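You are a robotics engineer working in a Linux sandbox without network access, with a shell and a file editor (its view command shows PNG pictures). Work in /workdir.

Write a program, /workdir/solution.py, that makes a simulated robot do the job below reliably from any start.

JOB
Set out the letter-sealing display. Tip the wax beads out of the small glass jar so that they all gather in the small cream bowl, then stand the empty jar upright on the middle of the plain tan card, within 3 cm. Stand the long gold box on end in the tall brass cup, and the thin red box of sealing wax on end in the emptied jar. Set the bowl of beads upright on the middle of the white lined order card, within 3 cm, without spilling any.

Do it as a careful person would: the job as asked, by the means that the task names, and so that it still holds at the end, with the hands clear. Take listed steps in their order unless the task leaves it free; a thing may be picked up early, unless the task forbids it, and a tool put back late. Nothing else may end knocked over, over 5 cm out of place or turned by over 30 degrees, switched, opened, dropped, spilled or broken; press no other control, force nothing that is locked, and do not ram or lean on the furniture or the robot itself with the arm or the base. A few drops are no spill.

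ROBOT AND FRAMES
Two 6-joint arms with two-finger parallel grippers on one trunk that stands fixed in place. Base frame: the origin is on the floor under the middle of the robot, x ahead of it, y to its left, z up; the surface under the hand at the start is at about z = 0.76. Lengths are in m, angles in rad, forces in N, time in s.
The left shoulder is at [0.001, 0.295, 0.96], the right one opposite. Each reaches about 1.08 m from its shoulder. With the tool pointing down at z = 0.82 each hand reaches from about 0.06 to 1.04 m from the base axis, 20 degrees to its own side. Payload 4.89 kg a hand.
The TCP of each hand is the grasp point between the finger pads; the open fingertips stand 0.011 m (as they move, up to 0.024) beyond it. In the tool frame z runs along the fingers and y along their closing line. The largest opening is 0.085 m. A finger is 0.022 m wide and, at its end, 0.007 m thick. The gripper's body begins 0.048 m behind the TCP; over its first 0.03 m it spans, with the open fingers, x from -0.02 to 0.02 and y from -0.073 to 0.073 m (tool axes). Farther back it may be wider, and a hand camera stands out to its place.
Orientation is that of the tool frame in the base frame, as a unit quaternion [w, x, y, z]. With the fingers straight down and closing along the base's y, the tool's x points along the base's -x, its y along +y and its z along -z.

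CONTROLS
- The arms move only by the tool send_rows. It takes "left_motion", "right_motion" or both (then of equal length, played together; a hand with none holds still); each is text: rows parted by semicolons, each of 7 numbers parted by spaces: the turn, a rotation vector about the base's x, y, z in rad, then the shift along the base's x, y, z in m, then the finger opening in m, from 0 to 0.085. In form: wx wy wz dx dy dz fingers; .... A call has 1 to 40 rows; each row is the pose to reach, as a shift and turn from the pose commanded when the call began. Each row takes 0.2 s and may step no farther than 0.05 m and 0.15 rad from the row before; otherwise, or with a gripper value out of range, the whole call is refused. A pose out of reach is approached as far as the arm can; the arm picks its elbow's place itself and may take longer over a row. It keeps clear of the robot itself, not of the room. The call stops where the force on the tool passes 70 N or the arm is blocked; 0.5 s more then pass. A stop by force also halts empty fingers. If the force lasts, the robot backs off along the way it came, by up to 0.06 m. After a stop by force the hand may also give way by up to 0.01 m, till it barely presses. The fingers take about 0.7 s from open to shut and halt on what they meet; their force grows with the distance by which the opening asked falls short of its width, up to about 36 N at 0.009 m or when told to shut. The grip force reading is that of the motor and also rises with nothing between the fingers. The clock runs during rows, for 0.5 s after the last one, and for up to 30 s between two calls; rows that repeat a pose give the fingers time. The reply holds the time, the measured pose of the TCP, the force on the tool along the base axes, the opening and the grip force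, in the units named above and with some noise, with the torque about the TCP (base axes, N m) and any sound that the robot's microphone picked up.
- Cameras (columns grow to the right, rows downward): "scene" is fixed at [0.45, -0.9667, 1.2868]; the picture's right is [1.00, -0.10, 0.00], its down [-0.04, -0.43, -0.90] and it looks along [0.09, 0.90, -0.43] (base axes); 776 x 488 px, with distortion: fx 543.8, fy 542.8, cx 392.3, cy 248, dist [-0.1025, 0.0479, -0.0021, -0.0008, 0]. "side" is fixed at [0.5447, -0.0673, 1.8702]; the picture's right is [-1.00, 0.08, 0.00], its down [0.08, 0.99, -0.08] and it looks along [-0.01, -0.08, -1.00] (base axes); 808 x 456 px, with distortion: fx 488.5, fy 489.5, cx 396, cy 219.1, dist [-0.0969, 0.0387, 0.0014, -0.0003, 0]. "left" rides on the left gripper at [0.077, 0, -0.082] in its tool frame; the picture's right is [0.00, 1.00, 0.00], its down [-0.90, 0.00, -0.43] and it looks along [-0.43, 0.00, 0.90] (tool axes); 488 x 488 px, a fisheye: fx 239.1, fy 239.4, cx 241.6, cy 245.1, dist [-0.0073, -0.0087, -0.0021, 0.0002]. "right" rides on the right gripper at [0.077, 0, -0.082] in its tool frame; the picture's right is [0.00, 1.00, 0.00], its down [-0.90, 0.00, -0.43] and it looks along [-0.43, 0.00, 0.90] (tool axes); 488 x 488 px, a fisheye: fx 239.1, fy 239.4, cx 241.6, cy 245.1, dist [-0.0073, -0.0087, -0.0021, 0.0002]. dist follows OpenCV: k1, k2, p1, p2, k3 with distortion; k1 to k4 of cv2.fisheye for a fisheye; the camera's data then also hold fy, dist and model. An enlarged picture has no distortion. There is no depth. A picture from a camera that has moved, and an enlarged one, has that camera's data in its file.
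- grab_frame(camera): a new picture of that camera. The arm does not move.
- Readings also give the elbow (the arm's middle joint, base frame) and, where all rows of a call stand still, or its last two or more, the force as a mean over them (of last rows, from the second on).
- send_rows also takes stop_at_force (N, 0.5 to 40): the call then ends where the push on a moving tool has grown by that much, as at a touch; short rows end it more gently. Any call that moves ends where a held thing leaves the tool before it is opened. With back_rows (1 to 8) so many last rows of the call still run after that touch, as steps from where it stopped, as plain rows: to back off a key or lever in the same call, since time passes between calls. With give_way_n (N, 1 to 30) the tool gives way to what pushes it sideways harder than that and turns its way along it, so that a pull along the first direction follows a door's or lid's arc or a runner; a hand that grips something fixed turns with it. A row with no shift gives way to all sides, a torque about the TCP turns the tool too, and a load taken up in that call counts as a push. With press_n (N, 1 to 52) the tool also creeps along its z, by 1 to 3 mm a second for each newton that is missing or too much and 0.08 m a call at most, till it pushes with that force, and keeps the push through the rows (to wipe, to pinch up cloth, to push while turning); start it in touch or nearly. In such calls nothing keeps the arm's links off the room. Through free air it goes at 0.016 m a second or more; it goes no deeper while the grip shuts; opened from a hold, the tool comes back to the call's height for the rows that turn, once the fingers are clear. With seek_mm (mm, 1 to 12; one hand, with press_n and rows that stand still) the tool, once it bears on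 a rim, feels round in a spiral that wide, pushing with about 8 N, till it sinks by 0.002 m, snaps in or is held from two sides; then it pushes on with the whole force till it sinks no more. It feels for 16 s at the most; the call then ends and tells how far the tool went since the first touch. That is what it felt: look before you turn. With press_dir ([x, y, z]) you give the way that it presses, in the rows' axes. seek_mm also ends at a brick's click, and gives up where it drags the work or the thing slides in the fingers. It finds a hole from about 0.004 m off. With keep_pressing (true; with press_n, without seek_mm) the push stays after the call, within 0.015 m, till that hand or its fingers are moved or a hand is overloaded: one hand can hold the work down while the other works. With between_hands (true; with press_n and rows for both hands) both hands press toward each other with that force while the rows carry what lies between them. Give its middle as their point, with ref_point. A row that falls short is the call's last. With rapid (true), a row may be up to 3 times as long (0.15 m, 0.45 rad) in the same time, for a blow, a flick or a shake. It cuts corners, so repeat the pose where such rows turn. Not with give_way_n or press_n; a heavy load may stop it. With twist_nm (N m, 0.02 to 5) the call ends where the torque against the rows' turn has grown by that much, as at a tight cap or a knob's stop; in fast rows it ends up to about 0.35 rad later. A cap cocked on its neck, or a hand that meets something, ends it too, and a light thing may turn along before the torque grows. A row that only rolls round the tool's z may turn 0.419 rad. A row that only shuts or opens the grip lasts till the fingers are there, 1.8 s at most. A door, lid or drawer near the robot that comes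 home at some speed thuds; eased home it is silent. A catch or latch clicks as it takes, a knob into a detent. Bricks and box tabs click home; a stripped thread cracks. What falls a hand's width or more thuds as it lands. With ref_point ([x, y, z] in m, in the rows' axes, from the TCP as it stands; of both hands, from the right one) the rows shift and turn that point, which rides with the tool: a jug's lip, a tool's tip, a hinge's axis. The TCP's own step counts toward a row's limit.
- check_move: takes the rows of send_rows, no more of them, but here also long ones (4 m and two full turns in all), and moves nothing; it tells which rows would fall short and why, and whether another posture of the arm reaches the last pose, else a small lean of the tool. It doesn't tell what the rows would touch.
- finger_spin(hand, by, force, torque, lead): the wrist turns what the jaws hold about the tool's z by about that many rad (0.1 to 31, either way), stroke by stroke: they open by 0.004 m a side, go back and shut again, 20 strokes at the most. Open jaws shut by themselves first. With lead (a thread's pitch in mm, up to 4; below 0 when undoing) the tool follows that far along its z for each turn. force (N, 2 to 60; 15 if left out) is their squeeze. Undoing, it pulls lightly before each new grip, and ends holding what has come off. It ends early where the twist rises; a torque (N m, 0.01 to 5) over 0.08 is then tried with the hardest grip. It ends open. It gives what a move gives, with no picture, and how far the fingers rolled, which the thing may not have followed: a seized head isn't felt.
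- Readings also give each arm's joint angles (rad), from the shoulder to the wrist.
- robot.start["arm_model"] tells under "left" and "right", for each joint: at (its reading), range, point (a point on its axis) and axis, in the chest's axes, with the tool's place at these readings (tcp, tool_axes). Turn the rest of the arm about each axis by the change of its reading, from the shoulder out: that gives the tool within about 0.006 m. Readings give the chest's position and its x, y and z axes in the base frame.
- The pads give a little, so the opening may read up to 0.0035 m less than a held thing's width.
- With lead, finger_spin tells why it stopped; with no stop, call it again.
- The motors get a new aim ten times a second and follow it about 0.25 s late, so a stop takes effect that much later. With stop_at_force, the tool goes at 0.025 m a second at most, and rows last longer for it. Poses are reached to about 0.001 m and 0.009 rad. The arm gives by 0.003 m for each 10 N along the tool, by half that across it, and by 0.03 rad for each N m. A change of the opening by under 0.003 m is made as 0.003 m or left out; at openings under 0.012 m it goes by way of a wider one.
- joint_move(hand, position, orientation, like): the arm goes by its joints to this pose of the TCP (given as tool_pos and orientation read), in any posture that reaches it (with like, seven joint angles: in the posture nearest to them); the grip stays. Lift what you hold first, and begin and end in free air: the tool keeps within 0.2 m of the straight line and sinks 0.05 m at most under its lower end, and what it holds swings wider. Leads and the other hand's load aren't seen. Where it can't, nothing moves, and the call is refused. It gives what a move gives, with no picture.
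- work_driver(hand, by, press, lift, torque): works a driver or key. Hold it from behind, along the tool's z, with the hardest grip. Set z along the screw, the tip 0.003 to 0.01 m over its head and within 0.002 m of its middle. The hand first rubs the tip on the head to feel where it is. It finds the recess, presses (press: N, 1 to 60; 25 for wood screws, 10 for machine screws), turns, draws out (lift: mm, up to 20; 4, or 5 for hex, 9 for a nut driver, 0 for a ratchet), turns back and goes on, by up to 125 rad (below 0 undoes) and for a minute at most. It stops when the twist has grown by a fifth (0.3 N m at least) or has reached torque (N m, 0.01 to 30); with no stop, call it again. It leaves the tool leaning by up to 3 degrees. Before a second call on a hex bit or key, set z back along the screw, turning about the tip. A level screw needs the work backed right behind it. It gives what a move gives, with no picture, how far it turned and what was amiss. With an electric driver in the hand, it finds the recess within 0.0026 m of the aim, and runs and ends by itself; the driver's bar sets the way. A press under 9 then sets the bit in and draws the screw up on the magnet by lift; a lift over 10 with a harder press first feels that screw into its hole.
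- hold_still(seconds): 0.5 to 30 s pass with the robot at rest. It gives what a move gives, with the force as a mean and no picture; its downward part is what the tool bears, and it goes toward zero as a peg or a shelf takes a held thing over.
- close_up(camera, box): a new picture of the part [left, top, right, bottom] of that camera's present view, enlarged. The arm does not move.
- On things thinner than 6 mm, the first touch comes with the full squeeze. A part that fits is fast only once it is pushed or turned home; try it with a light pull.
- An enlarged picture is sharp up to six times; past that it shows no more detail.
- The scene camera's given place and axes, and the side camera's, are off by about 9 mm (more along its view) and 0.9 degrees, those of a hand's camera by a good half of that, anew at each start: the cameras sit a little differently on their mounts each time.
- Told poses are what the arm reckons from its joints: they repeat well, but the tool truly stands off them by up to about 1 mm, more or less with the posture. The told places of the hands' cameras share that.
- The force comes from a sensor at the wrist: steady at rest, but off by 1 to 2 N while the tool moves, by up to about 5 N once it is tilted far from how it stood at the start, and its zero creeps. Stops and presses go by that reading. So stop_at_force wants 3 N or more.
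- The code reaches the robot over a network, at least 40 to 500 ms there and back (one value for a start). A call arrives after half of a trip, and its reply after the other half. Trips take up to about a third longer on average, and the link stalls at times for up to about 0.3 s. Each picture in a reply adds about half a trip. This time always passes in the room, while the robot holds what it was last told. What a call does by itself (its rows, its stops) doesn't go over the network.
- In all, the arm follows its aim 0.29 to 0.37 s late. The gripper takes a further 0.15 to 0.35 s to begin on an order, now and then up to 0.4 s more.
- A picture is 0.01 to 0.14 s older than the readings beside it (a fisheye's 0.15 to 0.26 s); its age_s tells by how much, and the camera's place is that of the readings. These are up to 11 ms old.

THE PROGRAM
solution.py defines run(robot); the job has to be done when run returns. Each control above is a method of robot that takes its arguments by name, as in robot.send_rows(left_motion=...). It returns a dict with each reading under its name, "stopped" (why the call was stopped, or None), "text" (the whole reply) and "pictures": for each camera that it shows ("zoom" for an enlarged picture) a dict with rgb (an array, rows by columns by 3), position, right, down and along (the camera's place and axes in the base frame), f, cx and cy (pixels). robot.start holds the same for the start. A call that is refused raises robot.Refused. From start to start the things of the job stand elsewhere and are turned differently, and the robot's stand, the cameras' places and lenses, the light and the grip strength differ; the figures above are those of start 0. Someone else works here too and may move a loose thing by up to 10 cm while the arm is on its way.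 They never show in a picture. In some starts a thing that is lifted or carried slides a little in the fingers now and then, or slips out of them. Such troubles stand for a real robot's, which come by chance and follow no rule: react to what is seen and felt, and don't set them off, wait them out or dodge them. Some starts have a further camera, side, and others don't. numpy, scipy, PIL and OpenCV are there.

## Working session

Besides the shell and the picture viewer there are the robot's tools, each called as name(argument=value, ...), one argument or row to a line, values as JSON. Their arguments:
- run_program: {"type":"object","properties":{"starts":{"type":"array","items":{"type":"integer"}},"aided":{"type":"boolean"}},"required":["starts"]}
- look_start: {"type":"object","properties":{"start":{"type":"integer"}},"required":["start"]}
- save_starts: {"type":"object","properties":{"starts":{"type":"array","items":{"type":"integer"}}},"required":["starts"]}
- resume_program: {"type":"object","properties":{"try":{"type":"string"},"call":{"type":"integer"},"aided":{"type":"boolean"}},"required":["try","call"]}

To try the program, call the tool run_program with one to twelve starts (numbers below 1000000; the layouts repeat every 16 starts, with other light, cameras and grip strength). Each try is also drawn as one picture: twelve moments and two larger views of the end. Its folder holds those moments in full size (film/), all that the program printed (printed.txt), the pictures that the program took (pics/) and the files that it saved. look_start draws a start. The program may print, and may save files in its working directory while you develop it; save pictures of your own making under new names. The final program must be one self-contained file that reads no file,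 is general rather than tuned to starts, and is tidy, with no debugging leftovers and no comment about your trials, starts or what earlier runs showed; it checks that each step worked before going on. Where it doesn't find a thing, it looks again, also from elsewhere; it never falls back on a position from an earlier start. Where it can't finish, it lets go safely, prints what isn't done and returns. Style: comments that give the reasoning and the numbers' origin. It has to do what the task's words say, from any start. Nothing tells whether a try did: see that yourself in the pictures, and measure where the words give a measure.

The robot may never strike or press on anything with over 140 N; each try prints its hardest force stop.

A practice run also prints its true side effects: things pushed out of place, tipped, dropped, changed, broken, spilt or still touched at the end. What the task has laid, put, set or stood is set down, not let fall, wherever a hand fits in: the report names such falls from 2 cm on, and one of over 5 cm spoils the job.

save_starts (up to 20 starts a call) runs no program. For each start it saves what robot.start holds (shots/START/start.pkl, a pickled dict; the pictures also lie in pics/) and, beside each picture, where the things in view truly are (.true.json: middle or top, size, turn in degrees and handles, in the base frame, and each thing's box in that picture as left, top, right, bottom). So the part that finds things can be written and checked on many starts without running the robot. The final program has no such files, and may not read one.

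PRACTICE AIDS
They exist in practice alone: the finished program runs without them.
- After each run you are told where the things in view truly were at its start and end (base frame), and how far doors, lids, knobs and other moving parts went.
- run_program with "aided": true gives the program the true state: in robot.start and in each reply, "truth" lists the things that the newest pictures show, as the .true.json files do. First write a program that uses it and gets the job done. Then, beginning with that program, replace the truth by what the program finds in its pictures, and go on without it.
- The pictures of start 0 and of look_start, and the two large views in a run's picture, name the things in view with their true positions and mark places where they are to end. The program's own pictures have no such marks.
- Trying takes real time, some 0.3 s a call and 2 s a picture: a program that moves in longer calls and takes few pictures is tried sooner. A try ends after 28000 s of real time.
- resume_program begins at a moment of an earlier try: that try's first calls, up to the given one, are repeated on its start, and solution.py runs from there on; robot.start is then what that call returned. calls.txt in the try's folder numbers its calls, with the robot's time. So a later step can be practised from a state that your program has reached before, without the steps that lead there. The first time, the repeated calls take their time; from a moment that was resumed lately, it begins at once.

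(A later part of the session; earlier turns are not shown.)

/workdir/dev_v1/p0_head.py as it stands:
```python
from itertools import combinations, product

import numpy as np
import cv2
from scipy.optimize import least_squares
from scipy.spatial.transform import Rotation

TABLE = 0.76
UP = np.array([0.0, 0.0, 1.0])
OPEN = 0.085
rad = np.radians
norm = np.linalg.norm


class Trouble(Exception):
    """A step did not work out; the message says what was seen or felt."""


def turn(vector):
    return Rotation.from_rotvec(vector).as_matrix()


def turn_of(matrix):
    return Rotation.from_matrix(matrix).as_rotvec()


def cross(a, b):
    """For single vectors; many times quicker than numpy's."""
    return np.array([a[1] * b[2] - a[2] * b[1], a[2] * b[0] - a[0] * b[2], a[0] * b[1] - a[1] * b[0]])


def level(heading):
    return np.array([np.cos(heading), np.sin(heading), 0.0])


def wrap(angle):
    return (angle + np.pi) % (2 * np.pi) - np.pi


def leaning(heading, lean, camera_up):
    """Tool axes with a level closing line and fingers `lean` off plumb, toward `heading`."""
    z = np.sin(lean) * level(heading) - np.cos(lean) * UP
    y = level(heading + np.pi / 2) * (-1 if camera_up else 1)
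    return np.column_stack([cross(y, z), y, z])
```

View /workdir/v/a.png

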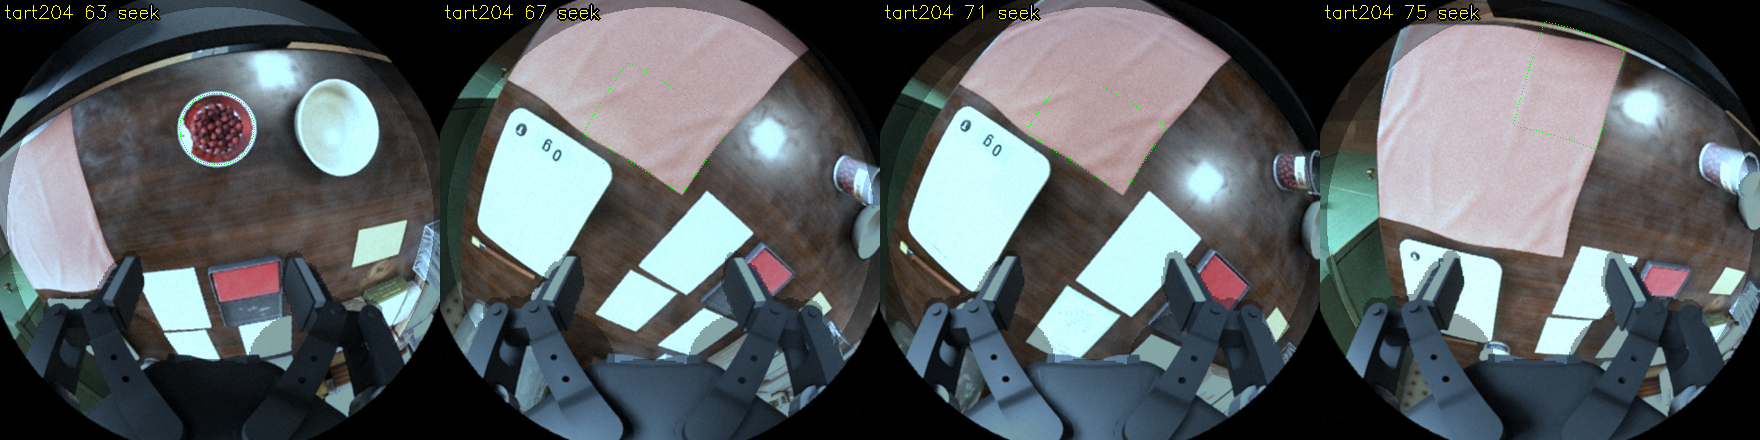

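```bash
cd /workdir; ls; wc -l dev/*.py; cat dev/p0_head.py dev/p2_view.py
```

```text
bak
build.py
cal_test.py
camlib.py
dev
dev_v1
ds.py
e_a.py
e_b.py
ed.py
ib.sh
lv.py
lv2.py
m1.py
m2.py
m3.py
mont.py
off.py
pics
runs
shots
solution.py
start0
t1.py
t10.py
t11.py
t12.py
t13.py
t14.py
t15.py
t16.py
t17.py
t18.py
t19.py
t2.py
t20.py
t21.py
t22.py
t23.py
t24.py
t25.py
t26.py
t27.py
t28.py
t29.py
t3.py
t30.py
t31.py
t32.py
t33.py
t34.py
t35.py
t36.py
t37.py
t38.py
t39.py
t4.py
t40.py
t41.py
t42.py
t43.py
t44.py
t45.py
t46.py
t47.py
t48.py
t49.py
t5.py
t50.py
t51.py
t51_0.pkl
t51_0.txt
t51_1.pkl
t51_1.txt
t52.py
t53.pkl
t53.py
t54.py
t55.py
t56.py
t56_0.txt
t56_1.txt
t57.py
t58.py
t6.py
t7.py
t8.py
t9.py
truth.py
v
xb.sh
    37 dev/base0.py
    55 dev/dbg.py
    19 dev/e1.py
    30 dev/e2.py
    20 dev/e3.py
    39 dev/e4.py
    31 dev/e5.py
    42 dev/inj.py
    37 dev/inj2.py
    44 dev/p0_head.py
   161 dev/p1_arm.py
   246 dev/p2_view.py
   475 dev/p3_find.py
   224 dev/p4_plan.py
   636 dev/p5_job.py
    33 dev/resume.py
     4 dev/x1.py
     9 dev/x2.py
    10 dev/x3.py
  2152 total
from collections import Counter
from copy import copy
from itertools import combinations, product

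import numpy as np
import cv2
from scipy.linalg import block_diag
from scipy.optimize import least_squares
from scipy.spatial.transform import Rotation

TABLE = 0.76
UP = np.array([0.0, 0.0, 1.0])
OPEN = 0.085
rad = np.radians
norm = np.linalg.norm


class Trouble(Exception):
    """A step did not work out; the message says what was seen or felt."""


def turn(vector):
    return Rotation.from_rotvec(vector).as_matrix()


def turn_of(matrix):
    return Rotation.from_matrix(matrix).as_rotvec()


def cross(a, b):
    """For single vectors; many times quicker than numpy's."""
    return np.array([a[1] * b[2] - a[2] * b[1], a[2] * b[0] - a[0] * b[2], a[0] * b[1] - a[1] * b[0]])


def level(heading):
    return np.array([np.cos(heading), np.sin(heading), 0.0])


def leaning(heading, lean, camera_up):
    """Tool axes with a level closing line and fingers `lean` off plumb, toward `heading`."""
    z = np.sin(lean) * level(heading) - np.cos(lean) * UP
    y = level(heading + np.pi / 2) * (-1 if camera_up else 1)
    return np.column_stack([cross(y, z), y, z])


# ---------------------------------------------------------------- the hand's shape

def tip_reach(opening):
    """How far the fingertips stand beyond the TCP: they swing on a 57.5 mm link (11 to 24 mm)."""
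    return np.sqrt(0.0575 ** 2 - (opening / 2 - 0.0055) ** 2) - 0.033


def hand_balls(opening):
    """The gripper as balls (x, y, z, radius) in the tool frame, from its stated sizes and pictures."""
    tip, half = tip_reach(opening), opening / 2
    pad = [(x, 0.0035, s, 0.0035) for x in (-0.0075, 0, 0.0075) for s in np.arange(0.0035, 0.035, 0.007)]
    # From 6.5 mm above the tip a bracket, 7 mm thick, backs the pad; it ends in the pins of the linkage.
    bracket = [(x, 0.0105, s, 0.0035) for x in (-0.0035, 0.0035) for s in np.arange(0.01, 0.04, 0.007)]
    pins = [(x, y, s, 0.006) for x in (-0.008, 0, 0.008) for y, s in ((0.007, 0.045), (0.016, 0.048), (0.025, 0.051))]
    side = [(x, half + y, tip - s, radius) for x, y, s, radius in pad + bracket + pins]
    side += [(0, half / 2 + 0.038, -0.052, 0.015), (0, half / 2 + 0.012, -0.05, 0.018), (0, 0.048, -0.08, 0.021)]
    middle = [(0, 0, -0.082, 0.03), (0, 0, -0.118, 0.04), (0, 0, -0.155, 0.04), (0, 0, -0.195, 0.045),
              (-0.04, 0, -0.103, 0.024), (0.08, 0, -0.102, 0.022)]
    return np.array(side + [(x, -y, z, r) for x, y, z, r in side] + middle)


def placed(balls, p, R):
    return np.column_stack([balls[:, :3] @ R.T + p, balls[:, 3]])


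# ---------------------------------------------------------------- pictures

def camera_pose(picture):
    u, _, vt = np.linalg.svd(np.column_stack([picture["right"], picture["down"], picture["along"]]))
    return np.array(picture["position"], float), u @ vt


class View:
    """One picture of a hand's camera: a fisheye picture, or a close-up, which has no distortion."""

    def __init__(self, picture, camera_in_tool, mount, opening):
        self.rgb = picture["rgb"].astype(np.float32)
        self.told = camera_pose(picture)
        self.tool_axes = self.told[1] @ camera_in_tool[1].T
        self.tool_at = self.told[0] - self.tool_axes @ camera_in_tool[0]
        self.focal = np.array([picture["f"], picture.get("fy", picture["f"])])
        self.middle = np.array([picture["cx"], picture["cy"]])
        self.bend = picture.get("dist")
        self.hand = hand_balls(opening)[:-1]
        self.set_mount(mount)
        self.mask()

    def set_mount(self, mount):
        """Correct the told pose by a turn and a shift in the camera's own axes."""
        self.R = self.told[1] @ turn(mount[:3])
        self.eye = self.told[0] + self.told[1] @ mount[3:]

    def mask(self):
        """Mark the pixels that show the room: not the lens's rim or the gripper."""
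        rows, columns = self.rgb.shape[:2]
        off_middle = np.hypot(*np.meshgrid(np.arange(columns) - columns / 2, np.arange(rows) - rows / 2))
        self.free = np.float32(off_middle < (np.inf if self.bend is None else 0.485 * columns))
        self.hide(placed(self.hand, self.tool_at, self.tool_axes))

    def hide(self, balls):
        """Leave out the pixels that show these balls, and 2 mm around them."""
        rows, columns = self.free.shape
        rays = self.own_ray(np.dstack(np.meshgrid(np.arange(0.5, columns, 2), np.arange(0.5, rows, 2))))
        middles = (balls[:, :3] - self.eye) @ self.R
        edge = np.sqrt(np.maximum(norm(middles, axis=1) ** 2 - (balls[:, 3] + 0.002) ** 2, 0))
        free = np.float32(np.all(rays @ middles.T < edge, axis=-1))
        self.free *= cv2.resize(free, (columns, rows), interpolation=cv2.INTER_NEAREST)

    def stretch(self, angle):
        if self.bend is None:
            return np.tan(angle) / angle
        a2, k = angle * angle, self.bend
        return 1 + a2 * (k[0] + a2 * (k[1] + a2 * (k[2] + a2 * k[3])))

    def pixel(self, points):
        q = (points - self.eye) @ self.R
        out = np.hypot(q[..., 0], q[..., 1]) + 1e-12
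        angle = np.minimum(np.arctan2(out, q[..., 2]), 1.5)
        return q[..., :2] * (angle * self.stretch(angle) / out)[..., None] * self.focal + self.middle

    def own_ray(self, pixels):
        m = (np.asarray(pixels, float) - self.middle) / self.focal
        out = np.hypot(m[..., 0], m[..., 1]) + 1e-12
        angle = np.arctan(out)
        for _ in range(0 if self.bend is None else 6):
            angle = out / self.stretch(angle)
        return np.concatenate([m * (np.sin(angle) / out)[..., None], np.cos(angle)[..., None]], -1)

    def at_pixels(self, pixels, blur=0.0):
        """Colours at a 2-d array of pixel places, and whether each shows the room."""
        image = cv2.GaussianBlur(self.rgb, (0, 0), blur) if blur > 0.3 else self.rgb
        u, v = (np.ascontiguousarray(pixels[..., k], np.float32) for k in (0, 1))
        return cv2.remap(image, u, v, cv2.INTER_LINEAR), cv2.remap(self.free, u, v, cv2.INTER_LINEAR) > 0.99

    def colours(self, points):
        return self.at_pixels(self.pixel(points))

    def plan(self, grid, z):
        """The picture redrawn from straight above, true to scale for whatever lies at height z."""
        coarse = np.dstack([grid.coarse, np.full(grid.coarse.shape[:2], z)])
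        pixels = cv2.resize(self.pixel(coarse).astype(np.float32), grid.shape[::-1])
        rgb, free = self.at_pixels(pixels, 0.4 * grid.cell * self.focal[0] / max(self.eye[2] - z, 0.08))
        free[:3], free[-3:], free[:, :3], free[:, -3:] = False, False, False, False
        return rgb, free


class Grid:
    """Square cells on the table; rows run along x, columns along y."""

    def __init__(self, low, high, cell):
        self.cell = cell
        blocks = np.ceil((np.array(high) - low) / (4 * cell)).astype(int)
        self.shape = tuple(4 * blocks)
        lay = lambda n, size: np.dstack(np.meshgrid(*[low[k] + (np.arange(n[k]) + 0.5) * size for k in (0, 1)],
                                                    indexing="ij"))
        self.xy, self.coarse = lay(self.shape, cell), lay(blocks, 4 * cell)

    def distance(self, place):
        return np.hypot(self.xy[..., 0] - place[0], self.xy[..., 1] - place[1]).astype(np.float32)


def calibrate(views):
    """Find how a hand's camera really sits: rays to the same mark in two pictures have to meet."""
    sift, marks, pairs = cv2.SIFT_create(contrastThreshold=0.015), [], []
    for view in views:
        room = cv2.erode(view.free, np.ones((21, 21))).astype(np.uint8)
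        keys, looks = sift.detectAndCompute(view.rgb.mean(2).astype(np.uint8), room)
        if len(keys) < 10:
            raise Trouble("a hand's camera shows nothing to go by")
        # OpenCV's SIFT reports places a quarter pixel too far right and down.
        marks.append((view.own_ray(np.array([k.pt for k in keys]) - 0.25), np.sqrt(looks / looks.sum(1)[:, None])))
    for i, j in combinations(range(len(views)), 2):
        alike = marks[i][1] @ marks[j][1].T
        best = alike.argmax(1)
        gaps = 1 + np.partition(-alike, 1, axis=1)[:, :2]
        good = (alike.argmax(0)[best] == np.arange(len(best))) & (gaps[:, 0] < 0.72 * gaps[:, 1])
        pairs += [(i, j, *marks[i][0][k], *marks[j][0][best[k]]) for k in np.nonzero(good)[0]]
    pairs = np.array(pairs)
    first, second = pairs[:, :2].T.astype(int)

    def misses(mount):
        for view in views:
            view.set_mount(mount)
        axes, eyes = np.array([v.R for v in views]), np.array([v.eye for v in views])
        a = np.einsum("nij,nj->ni", axes[first], pairs[:, 2:5])
        b = np.einsum("nij,nj->ni", axes[second], pairs[:, 5:8])
        base, n = eyes[second] - eyes[first], np.cross(a, b)
        size = norm(n, axis=1) + 1e-9
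        along_a, along_b = ((np.cross(base, ray) * n).sum(1) / size ** 2 for ray in (b, a))
        return (base * n).sum(1) / size / np.hypot(along_a, along_b), eyes[first, 2] + along_a * a[:, 2]

    # A match is good to about half a pixel (0.002 rad); mounts are off by up to about 0.02 rad and 0.02 m.
    mount = np.zeros(6)
    for limit in (0.06, 0.015, 0.006, 0.004):
        miss, height = misses(mount)
        kept = (abs(miss) < limit) & (abs(height - TABLE - 0.1) < 0.15)
        if kept.sum() < 100:
            raise Trouble("too few marks to calibrate a hand's camera")
        mount = least_squares(lambda m: np.concatenate([misses(m)[0][kept] / 0.002, m / 0.03]), mount,
                              loss="soft_l1", f_scale=limit / 0.008, x_scale=0.01).x
    for view in views:
        view.set_mount(mount)
        view.mask()
    return mount


def outside(across, along):
    """Signed distance to a corner, from the signed distances to its two faces."""
    return np.hypot(np.maximum(across, 0), np.maximum(along, 0)) + np.minimum(np.maximum(across, along), 0)


class Relief:
    """What stands on the table besides the job's things: each cell at the height where all views agree."""

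    grid = Grid((0.16, -0.56), (1.12, 0.56), 0.0025)
    heights = np.arange(TABLE, TABLE + 0.18, 0.005)

    def __init__(self, views, things):
        self.layer, self.sure = self.sweep(views)
        self.leave_out(things)

    def leave_out(self, things):
        """Take these things out of the relief: they are known better by their outlines, and they move."""
        layer, sure = self.layer, self.sure
        points = np.dstack([self.grid.xy, self.heights[layer]])
        for thing in things:
            around, over = thing.beside(points), points[..., 2] - thing.top[2]
            if thing.kind.round:
                sure &= (around > 0.012) | ((around > 0) & (over > 0.02))
            elif thing.kind.solid:
                sure &= (around > 0.008) | ((around > -0.003) & (over > 0.008))
        # Chance matches are single cells, or specks of about a square centimetre thrice as high as all around them.
        shifts = list(product(range(-3, 4), repeat=2))
        alike = sum(np.roll(sure, s, (0, 1)) & (abs(np.roll(layer, s, (0, 1)) - layer) <= 1) for s in shifts)
        sure = sure & (alike >= 7)
        company = [cv2.boxFilter(np.float32(sure & (3 * layer > k)), -1, (25, 25), normalize=False)
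                   for k in range(len(self.heights))]
        sure &= np.take_along_axis(np.array(company), layer[None], 0)[0] >= 24
        way_to = lambda cells: cv2.distanceTransform((~cells).astype(np.uint8), cv2.DIST_L2, 5).clip(0, 200)
        # Plain faces only match along their edges and print; a gap too narrow for a finger is filled in.
        solid = [cv2.morphologyEx(np.uint8(sure & (layer >= k)), cv2.MORPH_CLOSE, np.ones((5, 5))) > 0
                 for k in range(len(self.heights))]
        # The matching window, which reaches two cells to each side, draws every outline that much too fat.
        self.flat = (np.dstack([way_to(cells) - way_to(~cells) for cells in solid]) + 1.8) * self.grid.cell

    def cells(self, places):
        index = np.rint((places - self.grid.xy[0, 0]) / self.grid.cell).astype(int)
        return tuple(np.clip(index[..., k], 0, self.grid.shape[k] - 1) for k in (0, 1))

    def sweep(self, views):
        """For each cell the index of its best height, and whether something is sure to be there."""
        grid, heights = self.grid, self.heights
        mean = lambda image: cv2.blur(image, (5, 5))
        near = [grid.distance(view.eye) < 0.33 for view in views]
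        agree = []
        for z in heights:
            total, squares, count = (np.zeros(grid.shape, np.float32) for _ in range(3))
            for view, close in zip(views, near):
                rgb, free = view.plan(grid, z)
                seen = close & (cv2.erode(free.astype(np.uint8), np.ones((7, 7))) > 0)
                grey = np.sqrt(0.5 * (rgb[..., 0] + rgb[..., 1]))
                detail = grey - mean(grey)
                detail *= seen / np.sqrt(np.abs(mean(detail * detail)) + 0.15 ** 2)
                total, squares, count = total + detail, squares + detail * detail, count + seen
            # Mean correlation over all pairs of views; few views agree by chance, so they count for less.
            agree.append((total * total - squares) / (count * (count - 1) + 10))
        scores = np.array([mean(layer) for layer in agree])
        layer, best = scores.argmax(0), scores.max(0)
        # Near the cameras the views overlap less and chance matches are more common.
        least = np.interp(heights[layer], (TABLE + 0.11, TABLE + 0.17), (0.23, 0.36))
        sure = (best > least) & (np.take_along_axis(np.array(agree), layer[None], 0)[0] > least) & (layer >= 2)
        # A ghost is made of edges that lie elsewhere: along its lines of sight there is a better match.
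        points = np.column_stack([grid.xy[sure], heights[layer[sure]]])
        votes, voters = 0, 0
        for view, close in zip(views, near):
            along = (heights - view.eye[2]) / (points[:, 2:] - view.eye[2])
            rows, columns = self.cells(view.eye[:2] + along[..., None] * (points[:, None, :2] - view.eye[:2]))
            rival = scores[np.arange(len(heights)), rows, columns].max(1)
            voter = close[sure] & view.colours(points[None])[1][0]
            votes, voters = votes + (voter & (rival < best[sure] + 0.03)), voters + voter
        sure[sure] = (votes >= 3) & (2 * votes > voters)
        return layer, sure

    def gap(self, points):
        return outside(self.flat[self.cells(points[..., :2])], points[..., 2:] - self.heights).min(-1)
```

```bash
cd /workdir; cat dev/p3_find.py
```

```text
# ---------------------------------------------------------------- finding things

class Kind:
    """What a thing looks like from above: the outline of its top, that top's height and its colour.

    size is (radius,) for a rim or (length, width) for a flat top. A thin rim shows as a bright line,
    any other outline as the edge of a bright or a dark patch. tint holds the least red level and the ranges
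    of green/red and of blue/green, wide enough for the cameras' casts.
    """

    def __init__(self, name, size, height, tint, edge="bright", inked=False, border=0.0):
        self.name, self.size, self.height, self.tint = name, size, height, tint
        self.inked, self.border = inked, border
        self.thin, self.sign = edge == "line", -1 if edge == "dark" else 1
        self.round, self.solid = len(size) == 1, height > 0.005
        if self.round:
            self.normals = np.array([level(a) for a in np.linspace(0, 2 * np.pi, 96, endpoint=False)])
            self.outline = size[0] * self.normals
            self.sides = np.arange(96) // 24
        else:
            rows = []
            for side in range(4):
                out, along = level(side * np.pi / 2), level((side + 1) * np.pi / 2)
                half = size[1 - side % 2] / 2 - 0.002
                rows += [(*(out * size[side % 2] / 2 + along * s), *out, side)
                         for s in np.linspace(-half, half, int(8 + 2 * half / 0.005))]
            self.outline, self.normals, self.sides = np.split(np.array(rows), [3, 6], axis=1)
            self.sides = self.sides.ravel()
        # A vessel's colour is read near its rim, clear of what it may hold; a card's near its border,
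        # which tells it from a smaller one.
        scales = (0.78, 0.84, 0.9) if self.round else (0.15, 0.3, 0.45, 0.6, 0.72) if self.solid else (0.5, 0.9, 0.93)
        self.inside = np.array([self.outline * scale for scale in scales])


def tinted(rgb, tint):
    """0 to 1: how well each colour suits a tint."""
    least, green, blue = tint
    r, g, b = (rgb[..., k] + 1 for k in range(3))
    within = lambda x, span: np.clip(1 - np.maximum(span[0] - x, x - span[1]) / 0.07, 0, 1)
    return np.clip((r - 0.7 * least) / (0.3 * least), 0, 1) * within(g / r, green) * within(b / g, blue)


JAR = Kind("glass jar", (0.0305,), 0.085, (1, (0.0, 1.1), (0.6, 1.15)), edge="line")
# Through the mouth of the empty jar, its foot shows as a second ring.
EMPTY_JAR = Kind(JAR.name, JAR.size, JAR.height, JAR.tint, edge="line")
EMPTY_JAR.outline = np.vstack([JAR.outline, 0.0295 * JAR.normals - 0.083 * UP])
EMPTY_JAR.normals = np.vstack([JAR.normals, JAR.normals])
BOWL = Kind("cream bowl", (0.0555,), 0.049, (120, (0.76, 1.02), (0.68, 0.98)))
CUP = Kind("brass cup", (0.0426,), 0.099, (25, (0.42, 0.68), (0.0, 0.42)), edge="line")
TAN_CARD = Kind("tan card", (0.127, 0.076), 0.001, (150, (0.74, 1.0), (0.64, 0.87)))
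ORDER_CARD = Kind("order card", (0.148, 0.105), 0.001, (170, (0.88, 1.1), (0.9, 1.08)), inked=True)
# A box may lie on either of its long faces.
GOLD_BOX = [Kind("gold box", (0.1, width), height, (110, (0.67, 0.88), (0.42, 0.63)))
            for width, height in ((0.038, 0.031), (0.031, 0.038))]
RED_BOX = [Kind("red box", (0.108, 0.014), 0.046, (70, (0.2, 0.5), (0.55, 1.05)), border=0.0019),
           Kind("red box", (0.108, 0.046), 0.014, (50, (0.4, 0.62), (0.55, 1.05)), inked=True)]
# Their colours once the faces in the shade count too.
ANY_FACE = {"gold box": (35, (0.68, 0.9), (0.25, 0.58)), "red box": (25, (0.15, 0.56), (0.5, 1.15))}
# What shows of a box that stands in its vessel.
ENDS = {"gold box": Kind("gold box", (0.038, 0.031), 0.104, (80, (0.6, 0.88), (0.38, 0.65))),
        "red box": Kind("red box", (0.046, 0.014), 0.112, (50, (0.3, 0.68), (0.55, 1.05)), edge="dark")}


class Thing:
    """A kind at a pose: `top` is the middle of its outline, `axes` are its length, width and up."""

    def __init__(self, kind, top, axes=np.eye(3)):
        self.kind, self.top, self.axes = kind, np.array(top, float), axes

    def world(self, points):
        return points @ self.axes.T + self.top

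    def moved(self, shift, spin=np.zeros(3)):
        return Thing(self.kind, self.top + shift, turn(spin) @ self.axes)

    def swung(self, pivot, spin):
        lever = self.top - pivot
        return self.moved(turn(spin) @ lever - lever, spin)

    def grounded(self):
        """The same thing, let down on the table."""
        middle = self.top - self.kind.height / 2 * self.axes[:, 2]
        yaw = np.arctan2(-self.axes[0, 1], self.axes[1, 1])
        return Thing(self.kind, [*middle[:2], TABLE + self.kind.height], turn(yaw * UP))

    def carried(self, p, R):
        """From the tool frame to the base frame, with the tool at (p, R)."""
        return Thing(self.kind, R @ self.top + p, R @ self.axes)

    def in_hand(self, p, R):
        return self.carried(-R.T @ p, R.T)

    def apart(self, other):
        """The most that a point of the outline lies off the other one's, whichever way round."""
        gaps = norm(self.world(self.kind.outline)[:, None] - other.world(other.kind.outline), axis=-1)
        ends = abs(self.axes[:, 0] @ other.axes[:, 1]) * self.kind.size[0] / 2
        coarse = gaps.min(1).max() - 0.003
        return max(norm(self.top - other.top), coarse, 0 if self.kind.round else ends)

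    def tool_pose(self, load):
        """Where the tool has to be for its load to lie here."""
        R = self.axes @ load.axes.T
        return self.top - R @ load.top, R

    def balls(self, spacing=0.008, radius=0.003):
        """Balls on its outside, at most `spacing` apart."""
        kind = self.kind
        span = lambda size: np.linspace(-size / 2, size / 2, int(size / spacing) + 2)
        depths = span(kind.height) + kind.height / 2
        if kind.round:
            ring = kind.outline[::max(1, int(spacing * 15 / kind.size[0]))]
            # The bowl is close to a half ball, the other vessels are cylinders.
            scales = np.sqrt(1 - (depths / 0.056) ** 2) if kind is BOWL else np.ones(len(depths))
            points = np.vstack([ring * scale - depth * UP for depth, scale in zip(depths, scales)])
        else:
            points = np.stack(np.meshgrid(span(kind.size[0]), span(kind.size[1]), -depths), -1).reshape(-1, 3)
        return np.column_stack([self.world(points), np.full(len(points), radius)])

    def beside(self, points):
        """How far points lie outside its outline, seen along its up axis."""
        own = abs((points - self.top) @ self.axes)
        if self.kind.round:
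            return np.hypot(own[..., 0], own[..., 1]) - self.kind.size[0]
        return outside(own[..., 0] - self.kind.size[0] / 2, own[..., 1] - self.kind.size[1] / 2)

    def gap(self, points):
        half = self.kind.height / 2
        return outside(self.beside(points), abs((points - self.top) @ self.axes[:, 2] + half) - half)


def brightness(rgb):
    """Red and green tell all these things from the table; the root evens out bright and dim light."""
    return np.sqrt(0.6 * rgb[..., 0] + 0.4 * rgb[..., 1] + 4)


def edge_fields(kind, grey):
    """Unit-size edge directions, and the weights with which an outline of given normals reads them."""
    grey = cv2.GaussianBlur(grey, (0, 0), 0.8)
    slope = lambda image, axis: np.gradient(image, axis=axis)
    gx, gy = slope(grey, 0), slope(grey, 1)
    if kind.thin:
        fields = -np.dstack([slope(gx, 0), np.sqrt(2, dtype=np.float32) * slope(gx, 1), slope(gy, 1)])
        return fields / np.sqrt((fields ** 2).sum(2, keepdims=True) + 0.1 ** 2)
    fields = -kind.sign * np.dstack([gx, gy])
    return fields / np.sqrt((fields ** 2).sum(2, keepdims=True) + 0.3 ** 2)


def candidates(kind, views, grid, count):
    """The places where a kind's outline and colour best match the views, all redrawn at its height."""
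    z = TABLE + kind.height
    total, weight = 0, 0
    for view in views:
        rgb, free = view.plan(grid, z)
        # A view counts less the more it looks from the side, where a thing's flanks blur its outline.
        share = cv2.erode(free.astype(np.float32), np.ones((5, 5))) / (
            1 + (grid.distance(view.eye) / (0.7 * float(view.eye[2] - z))) ** 4)
        total = total + np.dstack([edge_fields(kind, brightness(rgb)), tinted(rgb, kind.tint)]) * share[..., None]
        weight = weight + share
    layers = cv2.split((total / (weight + 0.03)[..., None]).astype(np.float32))
    reach = int(norm(kind.outline, axis=1).max() / grid.cell) + 2

    def summed(layer, points, values):
        kernel = np.zeros((2 * reach + 1,) * 2, np.float32)
        np.add.at(kernel, tuple(np.rint(points[:, :2] / grid.cell).astype(int).T + reach), values / len(points))
        return cv2.filter2D(layer, -1, kernel, borderType=cv2.BORDER_CONSTANT)

    best, yaws = np.full(grid.shape, -9.0), np.zeros(grid.shape)
    for yaw in [0.0] if kind.round else rad(np.arange(0, 180, 4)):
        R = turn(yaw * UP)
        nx, ny = (kind.normals @ R.T).T[:2]
        reads = [nx * nx, np.sqrt(2) * nx * ny, ny * ny] if kind.thin else [nx, ny]
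        score = sum(summed(layer, kind.outline @ R.T, read) for layer, read in zip(layers, reads))
        score += 0.4 * summed(layers[-1], kind.inside.reshape(-1, 3) @ R.T, 1.0)
        yaws[score > best], best = yaw, np.maximum(score, best)
    found = []
    for _ in range(count):
        cell = np.unravel_index(best.argmax(), grid.shape)
        found.append(Thing(kind, [*grid.xy[cell], z], turn(yaws[cell] * UP)))
        best[grid.distance(grid.xy[cell]) < 0.015] = -9
    return found


def edges(thing, view, reach):
    """Search across the outline for its edge: its pixels and normals, and where it is in view and clear."""
    kind, step = thing.kind, 0.00025
    points, normals = thing.world(kind.outline), kind.normals @ thing.axes.T
    width = max(norm(thing.top - view.eye) / view.focal[0], 0.0005)
    gap = int(round((max(1.5 * width, 0.002 if kind is CUP else 0.003) if kind.thin else 1.3 * width) / step))
    count = int(reach / step)
    offsets = np.arange(-count - gap, count + gap + 1) * step
    rgb, free = view.colours(points[:, None] + offsets[:, None] * normals[:, None])
    rgb = np.dstack([brightness(rgb), np.sqrt(rgb + 4)])
    rgb = cv2.GaussianBlur(rgb, (0, 0), sigmaX=0.5 * width / step, sigmaY=0.5)
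    inner, here, outer = rgb[:, :-2 * gap], rgb[:, gap:-gap], rgb[:, 2 * gap:]
    if kind.thin:
        # Over a glaring card a glass rim only stands out in blue; against white paper the cup's is just a step.
        answer = (here - 0.5 * (inner + outer) - 0.25 * abs(inner - outer))[..., [0, 3]].mean(-1)
        if kind is CUP:
            answer = np.maximum(answer, 0.2 * (outer - inner)[..., 0])
    else:
        # Against glare or white paper the step goes the other way, or is one of colour; it counts for half.
        answer = np.maximum(kind.sign * (inner - outer)[..., 0], 0.5 * abs(inner - outer).max(-1))
    offsets = offsets[gap:-gap]
    pick = (answer * (1 - 0.4 * (offsets / reach) ** 2)).argmax(1)
    peak = answer[np.arange(len(points)), pick]
    # The middle of the peak, to less than a step.
    near = np.clip(answer - 0.7 * peak[:, None], 1e-9, None) * (abs(offsets - offsets[pick, None]) < 0.0015)
    spots = points + ((near @ offsets) / near.sum(1))[:, None] * normals
    pixels = view.pixel(spots)
    tangent = view.pixel(spots + 0.001 * np.cross(thing.axes[:, 2], normals)) - pixels
    across = tangent[:, ::-1] * [1, -1] / norm(tangent, axis=1, keepdims=True)
    seen = free.all(1)
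    return pixels, across, seen, seen & (peak > (0.15 if kind.thin else 0.5))


# A freedom is a shift and a turn, of the size by which a fit may well be off at its start.
ON_TABLE = np.array([(0.004, 0, 0, 0, 0, 0), (0, 0.004, 0, 0, 0, 0), (0, 0, 0, 0, 0, 0.07)])
FAIR, SURE, CERTAIN = 0.62, 0.72, 0.87


def fit(thing, *views, freedoms=ON_TABLE):
    """Pull the outline onto the edges in the views; also tells which points are in view, and which on an edge."""
    kind, x = thing.kind, np.zeros(len(freedoms))
    metres = np.repeat([norm(thing.top - view.eye) / view.focal[0] for view in views], len(kind.outline))
    at = lambda x: thing.moved(*np.split(x @ freedoms, 2))
    drawn = lambda points: np.vstack([view.pixel(points) for view in views])
    for reach in (0.005, 0.0025, 0.002):
        pixels, across, seen, sharp = map(np.concatenate, zip(*[edges(at(x), view, reach) for view in views]))
        misses = lambda x: ((drawn(at(x).world(kind.outline)) - pixels) * across).sum(1) * metres
        slopes = np.column_stack([misses(x + 0.1 * unit) - misses(x) for unit in np.eye(len(x))]) / 0.1
        for _ in range(5):
            # Edges share their errors with their neighbours, so each counts as good to only 2 mm.
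            weights = sharp / (1 + (4 * misses(x) / reach) ** 2) / 0.002 ** 2
            x = x - np.linalg.solve(slopes.T * weights @ slopes + np.eye(len(x)), slopes.T * weights @ misses(x) + x)
    # Bright things bloom by about a pixel; the bowl is hand-made and a millimetre out of round.
    return at(x), seen, sharp & (abs(misses(x)) < 0.0008 + 0.6 * metres + (0.001 if kind is BOWL else 0))


def shares(kind, seen, hit):
    """For each side or quarter of an outline that is in view, how much of it lies on an edge."""
    quarters = [np.resize(kind.sides, len(seen)) == k for k in range(4)]
    return [hit[quarter].sum() / seen[quarter].sum() for quarter in quarters if seen[quarter].sum() >= 4]


def rated(thing, *views, freedoms=ON_TABLE):
    """A candidate, fitted to the views and scored from 0 to 1.

    The score is the share of the outline that lies on an edge, with extra weight on its worst quarter,
    lowered where the colours in and around it are wrong.
    """
    kind = thing.kind
    thing, seen, hit = fit(thing, *views, freedoms=freedoms)
    colours = lambda points: map(np.concatenate, zip(*[view.colours(thing.world(points)) for view in views]))
    sides, (inside, free) = shares(kind, seen, hit), colours(kind.inside)
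    if len(sides) < 3 or free.sum() < 20:
        return 0.0, thing
    score = (0.6 * np.mean(sides) + 0.4 * min(sides)) * (0.6 + 0.1 * len(sides))
    score *= min(1.0, 0.4 + seen.mean()) * (0.2 + 0.8 * min(1.0, tinted(inside, kind.tint)[free].mean() / 0.6))
    if not kind.thin:
        # Where the same colour goes on beyond the outline, this is part of something larger.
        beyond, _ = colours((kind.outline + 0.005 * kind.normals)[None])
        alike = norm(beyond.reshape(-1, 3) / np.median(inside[free], axis=0).clip(20) - 1, axis=1) < 0.35
        score *= 1 - 0.8 * max(0.0, (alike & seen).sum() / seen.sum() - 0.1)
    return score * (inked(thing, views) if kind.inked else 1.0), thing


def track(thing, view):
    """The thing, if a view bears out that it is still where it was; part of its outline is enough for that."""
    fitted, seen, hit = fit(thing, view)
    #DBG
    track.last = (seen.mean(), hit.sum() / max(seen.sum(), 1), fitted.apart(thing))
    #END
    # The long sides of a box would still fit if it had been moved along them; its ends would not.
    sides = [] if thing.kind.round else shares(thing.kind, seen, hit)
    fits = seen.mean() > 0.3 and hit.sum() > 0.7 * seen.sum() and min(sides, default=1) > 0.4
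    return fitted if fits and fitted.apart(thing) < 0.007 else None


def inked(thing, views):
    """1 for a face with writing on it, 0.3 for a blank one, such as a plain card or a block of wood."""
    x, y = np.meshgrid(*[np.arange(-half, half, 0.001) for half in np.array(thing.kind.size) / 2 - 0.008])
    written = []
    for view in views:
        rgb, free = view.colours(thing.world(np.dstack([x, y, 0 * x])))
        rgb, free = cv2.GaussianBlur(rgb, (0, 0), 1.0), cv2.erode(free.astype(np.uint8), np.ones((15, 15))) > 0
        if thing.kind is ORDER_CARD:
            # Rules and ink are thin, and darker than the paper.
            grey = rgb.mean(2)
            marks, enough = grey < 0.95 * cv2.morphologyEx(grey, cv2.MORPH_CLOSE, np.ones((11, 11))), 0.01
        else:
            # Gold letters cover about a quarter of the red box's face, and are yellower; wood grain is not.
            yellow = (rgb[..., 1] + 1) / (rgb[..., 0] + 1)
            marks, enough = yellow > np.median(yellow) + 0.06, 0.12
        written += [min(1.0, (marks & free).mean() / enough)] if free.any() else []
    return 0.3 + 0.7 * np.median(written or 0)


def beads(vessel, view):
    """The share of a vessel's floor that red beads cover; one bead is about 2 % of the jar's."""
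    x, y = np.meshgrid(*[np.arange(-0.026, 0.0265, 0.001)] * 2)
    rgb, free = view.colours(np.dstack([x, y, 0 * x]) + [*vessel.top[:2], TABLE + 0.008])
    return np.mean((rgb[..., 1] < 0.55 * rgb[..., 0])[free & (np.hypot(x, y) < 0.026)].tolist() or 0)


def find(kinds, views, near=None, within=0.15):
    """(score, thing) of the best match, on the whole table or near a place."""
    grid = Grid((0.12, -0.62), (1.16, 0.56), 0.002) if near is None else \
        Grid(near[:2] - within - 0.08, near[:2] + within + 0.08, 0.002)
    found = []
    for kind in kinds:
        for thing in candidates(kind, views, grid, 7):
            found.append((0.0, thing))
            if near is None or norm(thing.top[:2] - near[:2]) < within:
                showing = [v for v in views if v.colours(thing.world(kind.outline)[None])[1].mean() > 0.4]
                showing.sort(key=lambda v: norm(v.eye[:2] - thing.top[:2]))
                # In one view a larger, lower block can pass for a box; in several at once it can't.
                groups = [showing[:n + 2] if kind.name in ENDS else [view] for n, view in enumerate(showing[:3])]
                found += [rated(thing, *group) for group in groups]
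    #DBG
    find.all = sorted(found, key=lambda match: -match[0])
    #END
    return max(found, key=lambda match: match[0])


def fallen(kinds, views, near):
    """(score, thing) for a box that may lie anyhow near a place, on top of other things too.

    In all the views at once, its silhouette has to part its colour from the rest.
    """
    kind, masks = kinds[0], [copy(view) for view in views]
    for mask in masks:
        mask.rgb = tinted(cv2.GaussianBlur(mask.rgb, (0, 0), 1), ANY_FACE[kind.name])
    # Points along the twelve edges, and for each the two faces that meet there. A border isn't of that colour.
    half, rows = np.append(kind.size, kind.height) / 2 - kind.border / 2, []
    for axis, signs in product(range(3), product((-1, 1), repeat=2)):
        steps = np.linspace(-1, 1, 2 * int(half[axis] / 0.009) + 3)[1::2]
        rows += [(np.insert(np.array(signs, float), axis, step) * half, np.insert(signs, axis, 0)) for step in steps]
    spots, faces = np.swapaxes(rows, 0, 1)

    def worth(middles, turns, margin):
        axes, total, count = turns.as_matrix(), 0, 20
        rings = [(spots + out * faces) @ np.swapaxes(axes, 1, 2) + middles[:, None] for out in (-margin, margin)]
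        for mask in masks:
            (inner, _), (outer, free) = (mask.colours(ring) for ring in rings)
            # An edge is part of the silhouette when just one of its two faces is in sight.
            rim = free & ((((mask.eye - middles)[:, None] @ axes) * faces > half).sum(-1) == 1)
            total, count = total + (rim * (inner - outer)).sum(1), count + rim.sum(1)
        return total / count

    # Many tries start where all views show that colour and climb by ever smaller random steps; the best go on.
    dice = np.random.default_rng(0)
    places = dice.uniform([*near[:2] - 0.2, TABLE], [*near[:2] + 0.2, TABLE + 0.1], (200, 500, 3))
    votes = sum(np.where(free, tint, 0.3) for tint, free in (mask.colours(places) for mask in masks))
    middles = dice.permutation(places.reshape(-1, 3)[np.argsort(-votes, axis=None)[:1500]])[:600]
    turns = Rotation.from_euler("xyz", dice.uniform(-1, 1, (len(middles), 3)) * [np.pi, 0.8, np.pi])
    for keep, size, margin, rounds in ((600, 1, 0.006, 40), (150, 0.5, 0.004, 100), (16, 0.15, 0.002, 200)):
        best = worth(middles, turns, margin)
        order = np.argsort(-best)[:keep]
        middles, turns, best = middles[order], turns[order], best[order]
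        for step in np.geomspace(size, size / 4, rounds):
            steps = step * dice.normal(size=(keep, 6)) * (dice.random((keep, 6)) < 0.4)
            tried = middles + 0.015 * steps[:, :3], turns * Rotation.from_rotvec(steps[:, 3:] * [0.7, 0.35, 0.35])
            value = worth(*tried, margin)
            better = np.nonzero(value > best)[0]
            middles[better], turns[better], best[better] = tried[0][better], tried[1][better], value[better]
    found = [refined(kinds, middle, axes, views) for middle, axes in zip(middles, turns.as_matrix())]
    #DBG
    fallen.all = sorted(found, key=lambda match: -match[0])
    #END
    return max(found, key=lambda match: match[0])


def refined(kinds, middle, axes, views):
    """(score, thing) for a box that lies about so; the edges of its uppermost face give the last millimetres."""
    rolls = [axes @ turn(quarter * np.pi / 2 * level(0)) for quarter in range(4)]
    quarter = np.argmax([axes[2, 2] for axes in rolls])
    kind, axes = kinds[quarter % 2], rolls[quarter]
    face = box = Thing(kind, middle + kind.height / 2 * axes[:, 2], axes)
    if abs(axes[2, 0]) > 0.9:
        up, wide = np.sign(axes[2, 0]) * axes[:, 0], axes[:, 1 if kind.size[1] > kind.height else 2]
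        face = Thing(ENDS[kind.name], middle + kind.size[0] / 2 * up, np.column_stack([wide, cross(up, wide), up]))
    # The narrower a face is, the less its edges tell of its slope that way.
    slopes = np.minimum(40 * np.array(face.kind.size[::-1]) ** 2, 0.07)
    freedoms = block_diag(0.004 * np.eye(3), (face.axes * [*slopes, 0.07]).T)
    score, fitted = rated(fit(face, *views, freedoms=freedoms)[0], *views, freedoms=freedoms)
    return score, box.in_hand(face.top, face.axes).carried(fitted.top, fitted.axes)


# ---------------------------------------------------------------- how a load lies in the fingers

def stripe(box, view, panel):
    """Measure a held box's upper face in a view: on the red box, the panel inside the gold border.

    The view is redrawn on the plane of `box`, in which the face, about `panel` wide, need no longer lie.
    Returns the places along that plane where the face comes out of the fingers and where it ends, and
    its widths there; None if no such stripe shows.
    """
    length, width = box.kind.size
    cell, half = width / 140, 105
    along, across = np.arange(-length / 2, length / 2 + 0.025, 0.0004), np.arange(-half, half + 1) * cell
    x, y = np.meshgrid(along, across, indexing="ij")
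    rgb, free = view.colours(box.world(np.dstack([x, y, 0 * x])))
    first = np.nonzero(~free[:, 25:-25].all(1) & (along < 0.02))[0].max(initial=0) + 1
    along, rows = along[first:], np.arange(len(along) - first)
    gap = max(2, int(round(1.2 * norm(box.top - view.eye) / view.focal[0] / cell)))
    root = cv2.GaussianBlur(np.sqrt(rgb[first:] + 4), (0, 0), sigmaX=gap / 3, sigmaY=1)
    step = norm(np.roll(root, gap, 1) - np.roll(root, -gap, 1), axis=-1)
    # Sheen changes the colour smoothly, so the face's sides are the first sharp steps out from its middle.
    sides = np.array([step[:, half::-1], step[:, half:]])
    crossed = np.maximum.accumulate(np.pad(sides, ((0, 0), (0, 0), (2 * gap + 1, 0))), axis=2)[..., :half + 1]
    # Creases in the gold box's foil are steps too, but weaker ones than its sides.
    edge = sides / (sides + 1.5) / (1 + (crossed / np.maximum(2.5, 0 if box.kind.border else sides)) ** 2)
    # Try all pairs of straight sides: the face may be from a third farther off to a fifth nearer.
    ends = np.array(list(product(*[np.arange(least, 1.25, 0.012) for least in (0.68, 0.5)])))
    scale = ends[:, :1] + (ends[:, 1:] - ends[:, :1]) * rows / rows[-1]
    signs, foot, best = np.array([-1, 1])[:, None, None], (view.eye - box.top) @ box.axes[:, 1], -np.inf
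    for offset in np.linspace(-0.002, 0.002, 11):
        tried = np.rint((scale * panel / 2 + signs * (offset + foot * (1 - scale))) / cell).astype(int).clip(0, half)
        left, right = edge[0, rows, tried[0]], edge[1, rows, tried[1]]
        runs = np.cumsum(left + right + np.minimum(left, right) - 0.7, axis=1)
        if runs.max() > best:
            k = runs.max(1).argmax()
            best, run, columns = runs.max(), runs[k], tried[:, k]
    # It ends where the sides end and the colour down the middle first jumps; a border makes two jumps in 2 mm.
    middle = np.median(root[:, half - 25:half + 26], axis=1)
    jump = np.pad(norm(middle[4:] - middle[:-4], axis=1), 2)
    passed = np.maximum.accumulate(np.pad(jump, (9, 0)))[:-9]
    last = np.argmax(run + 30 * jump ** 2 / (jump ** 2 + 1) - 30 * passed ** 2 / (passed ** 2 + 16))
    if last < 30 or run[last] < 0.1 * last:
        return None
    last += np.argmax(jump[last - 9:last + 3] > 0.4 * jump[last]) - 9
    last += np.argmax(np.diff(jump[last:], append=0) < 0)
    # The sides to less than a cell, and the straight lines through them.
    window = (columns[..., None] + np.arange(-gap - 1, gap + 2)).clip(0, half)[:, :last - 5]
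    peaks = np.take_along_axis(sides[:, :last - 5], window, 2)
    near = np.clip(peaks - 0.6 * peaks.max(2, keepdims=True), 1e-9, None)
    places = (near * window).sum(2) / near.sum(2)
    trust = np.take_along_axis(edge[:, :last - 5], np.rint(places[..., None]).astype(int), 2)[..., 0]
    miss, widths = places - columns[:, :last - 5], 0
    for side in (0, 1):
        for _ in range(4):
            line = np.polyfit(rows[:last - 5], places[side], 1, w=trust[side] / (1 + (miss[side] / 1.5) ** 2) + 1e-6)
            miss[side] = places[side] - np.polyval(line, rows[:last - 5])
        widths = widths + cell * np.polyval(line, [0, last])
    #DBG
    stripe.last = (rgb[first:], last, run[last] / last, [(-places[0] * cell, trust[0]), (places[1] * cell, trust[1])], across)
    #END
    return along[[0, last]], widths


def from_stripe(box, view, places, widths, panel):
    """Where a box lies that shows as this stripe: each end is as much farther off as it looks too narrow."""
    near, far = (view.eye + (box.world(np.array([place, 0, 0])) - view.eye) * panel / width
                 for place, width in zip(places, widths))
    side = box.axes[:, 1]
    length = far - near - ((far - near) @ side) * side
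    length /= norm(length)
    top = far - (box.kind.size[0] - box.kind.size[1] + panel) / 2 * length
    return Thing(box.kind, top - ((top - box.top) @ side) * side, np.column_stack([length, side, cross(length, side)]))


def settled(vessel, view, empty):
    """A held vessel as a view shows it. It can only have slid, most likely down, and turned between the pads."""
    x, y, z = view.tool_axes.T
    freedoms = np.array([(*0.004 * x, 0, 0, 0), (*0.004 * z, 0, 0, 0), (0, 0, 0, *0.04 * y)])
    rings, fits = Thing(EMPTY_JAR, vessel.top, vessel.axes) if empty else vessel, []
    # The rim alone hardly tells a turn; but a full vessel hangs plumb by its weight.
    for drop, angle in product((0, 0.007, 0.014, 0.021), np.linspace(-0.48, 0.48, 13) if empty else [0]):
        fitted, seen, hit = fit(rings.swung(view.tool_at, angle * y).moved(-drop * UP), view, freedoms=freedoms)
        # Of fits that are about as good, the one with the least change wins.
        change = norm(fitted.top - vessel.top) + 0.1 * norm(fitted.axes[:, 2] - vessel.axes[:, 2])
        fits.append((hit.sum() - 500 * change, hit.sum() > max(30, 0.6 * seen.sum()), fitted))
    _, sure, fitted = max(fits, key=lambda found: found[0])
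    return Thing(vessel.kind, fitted.top, fitted.axes) if sure else vessel
```

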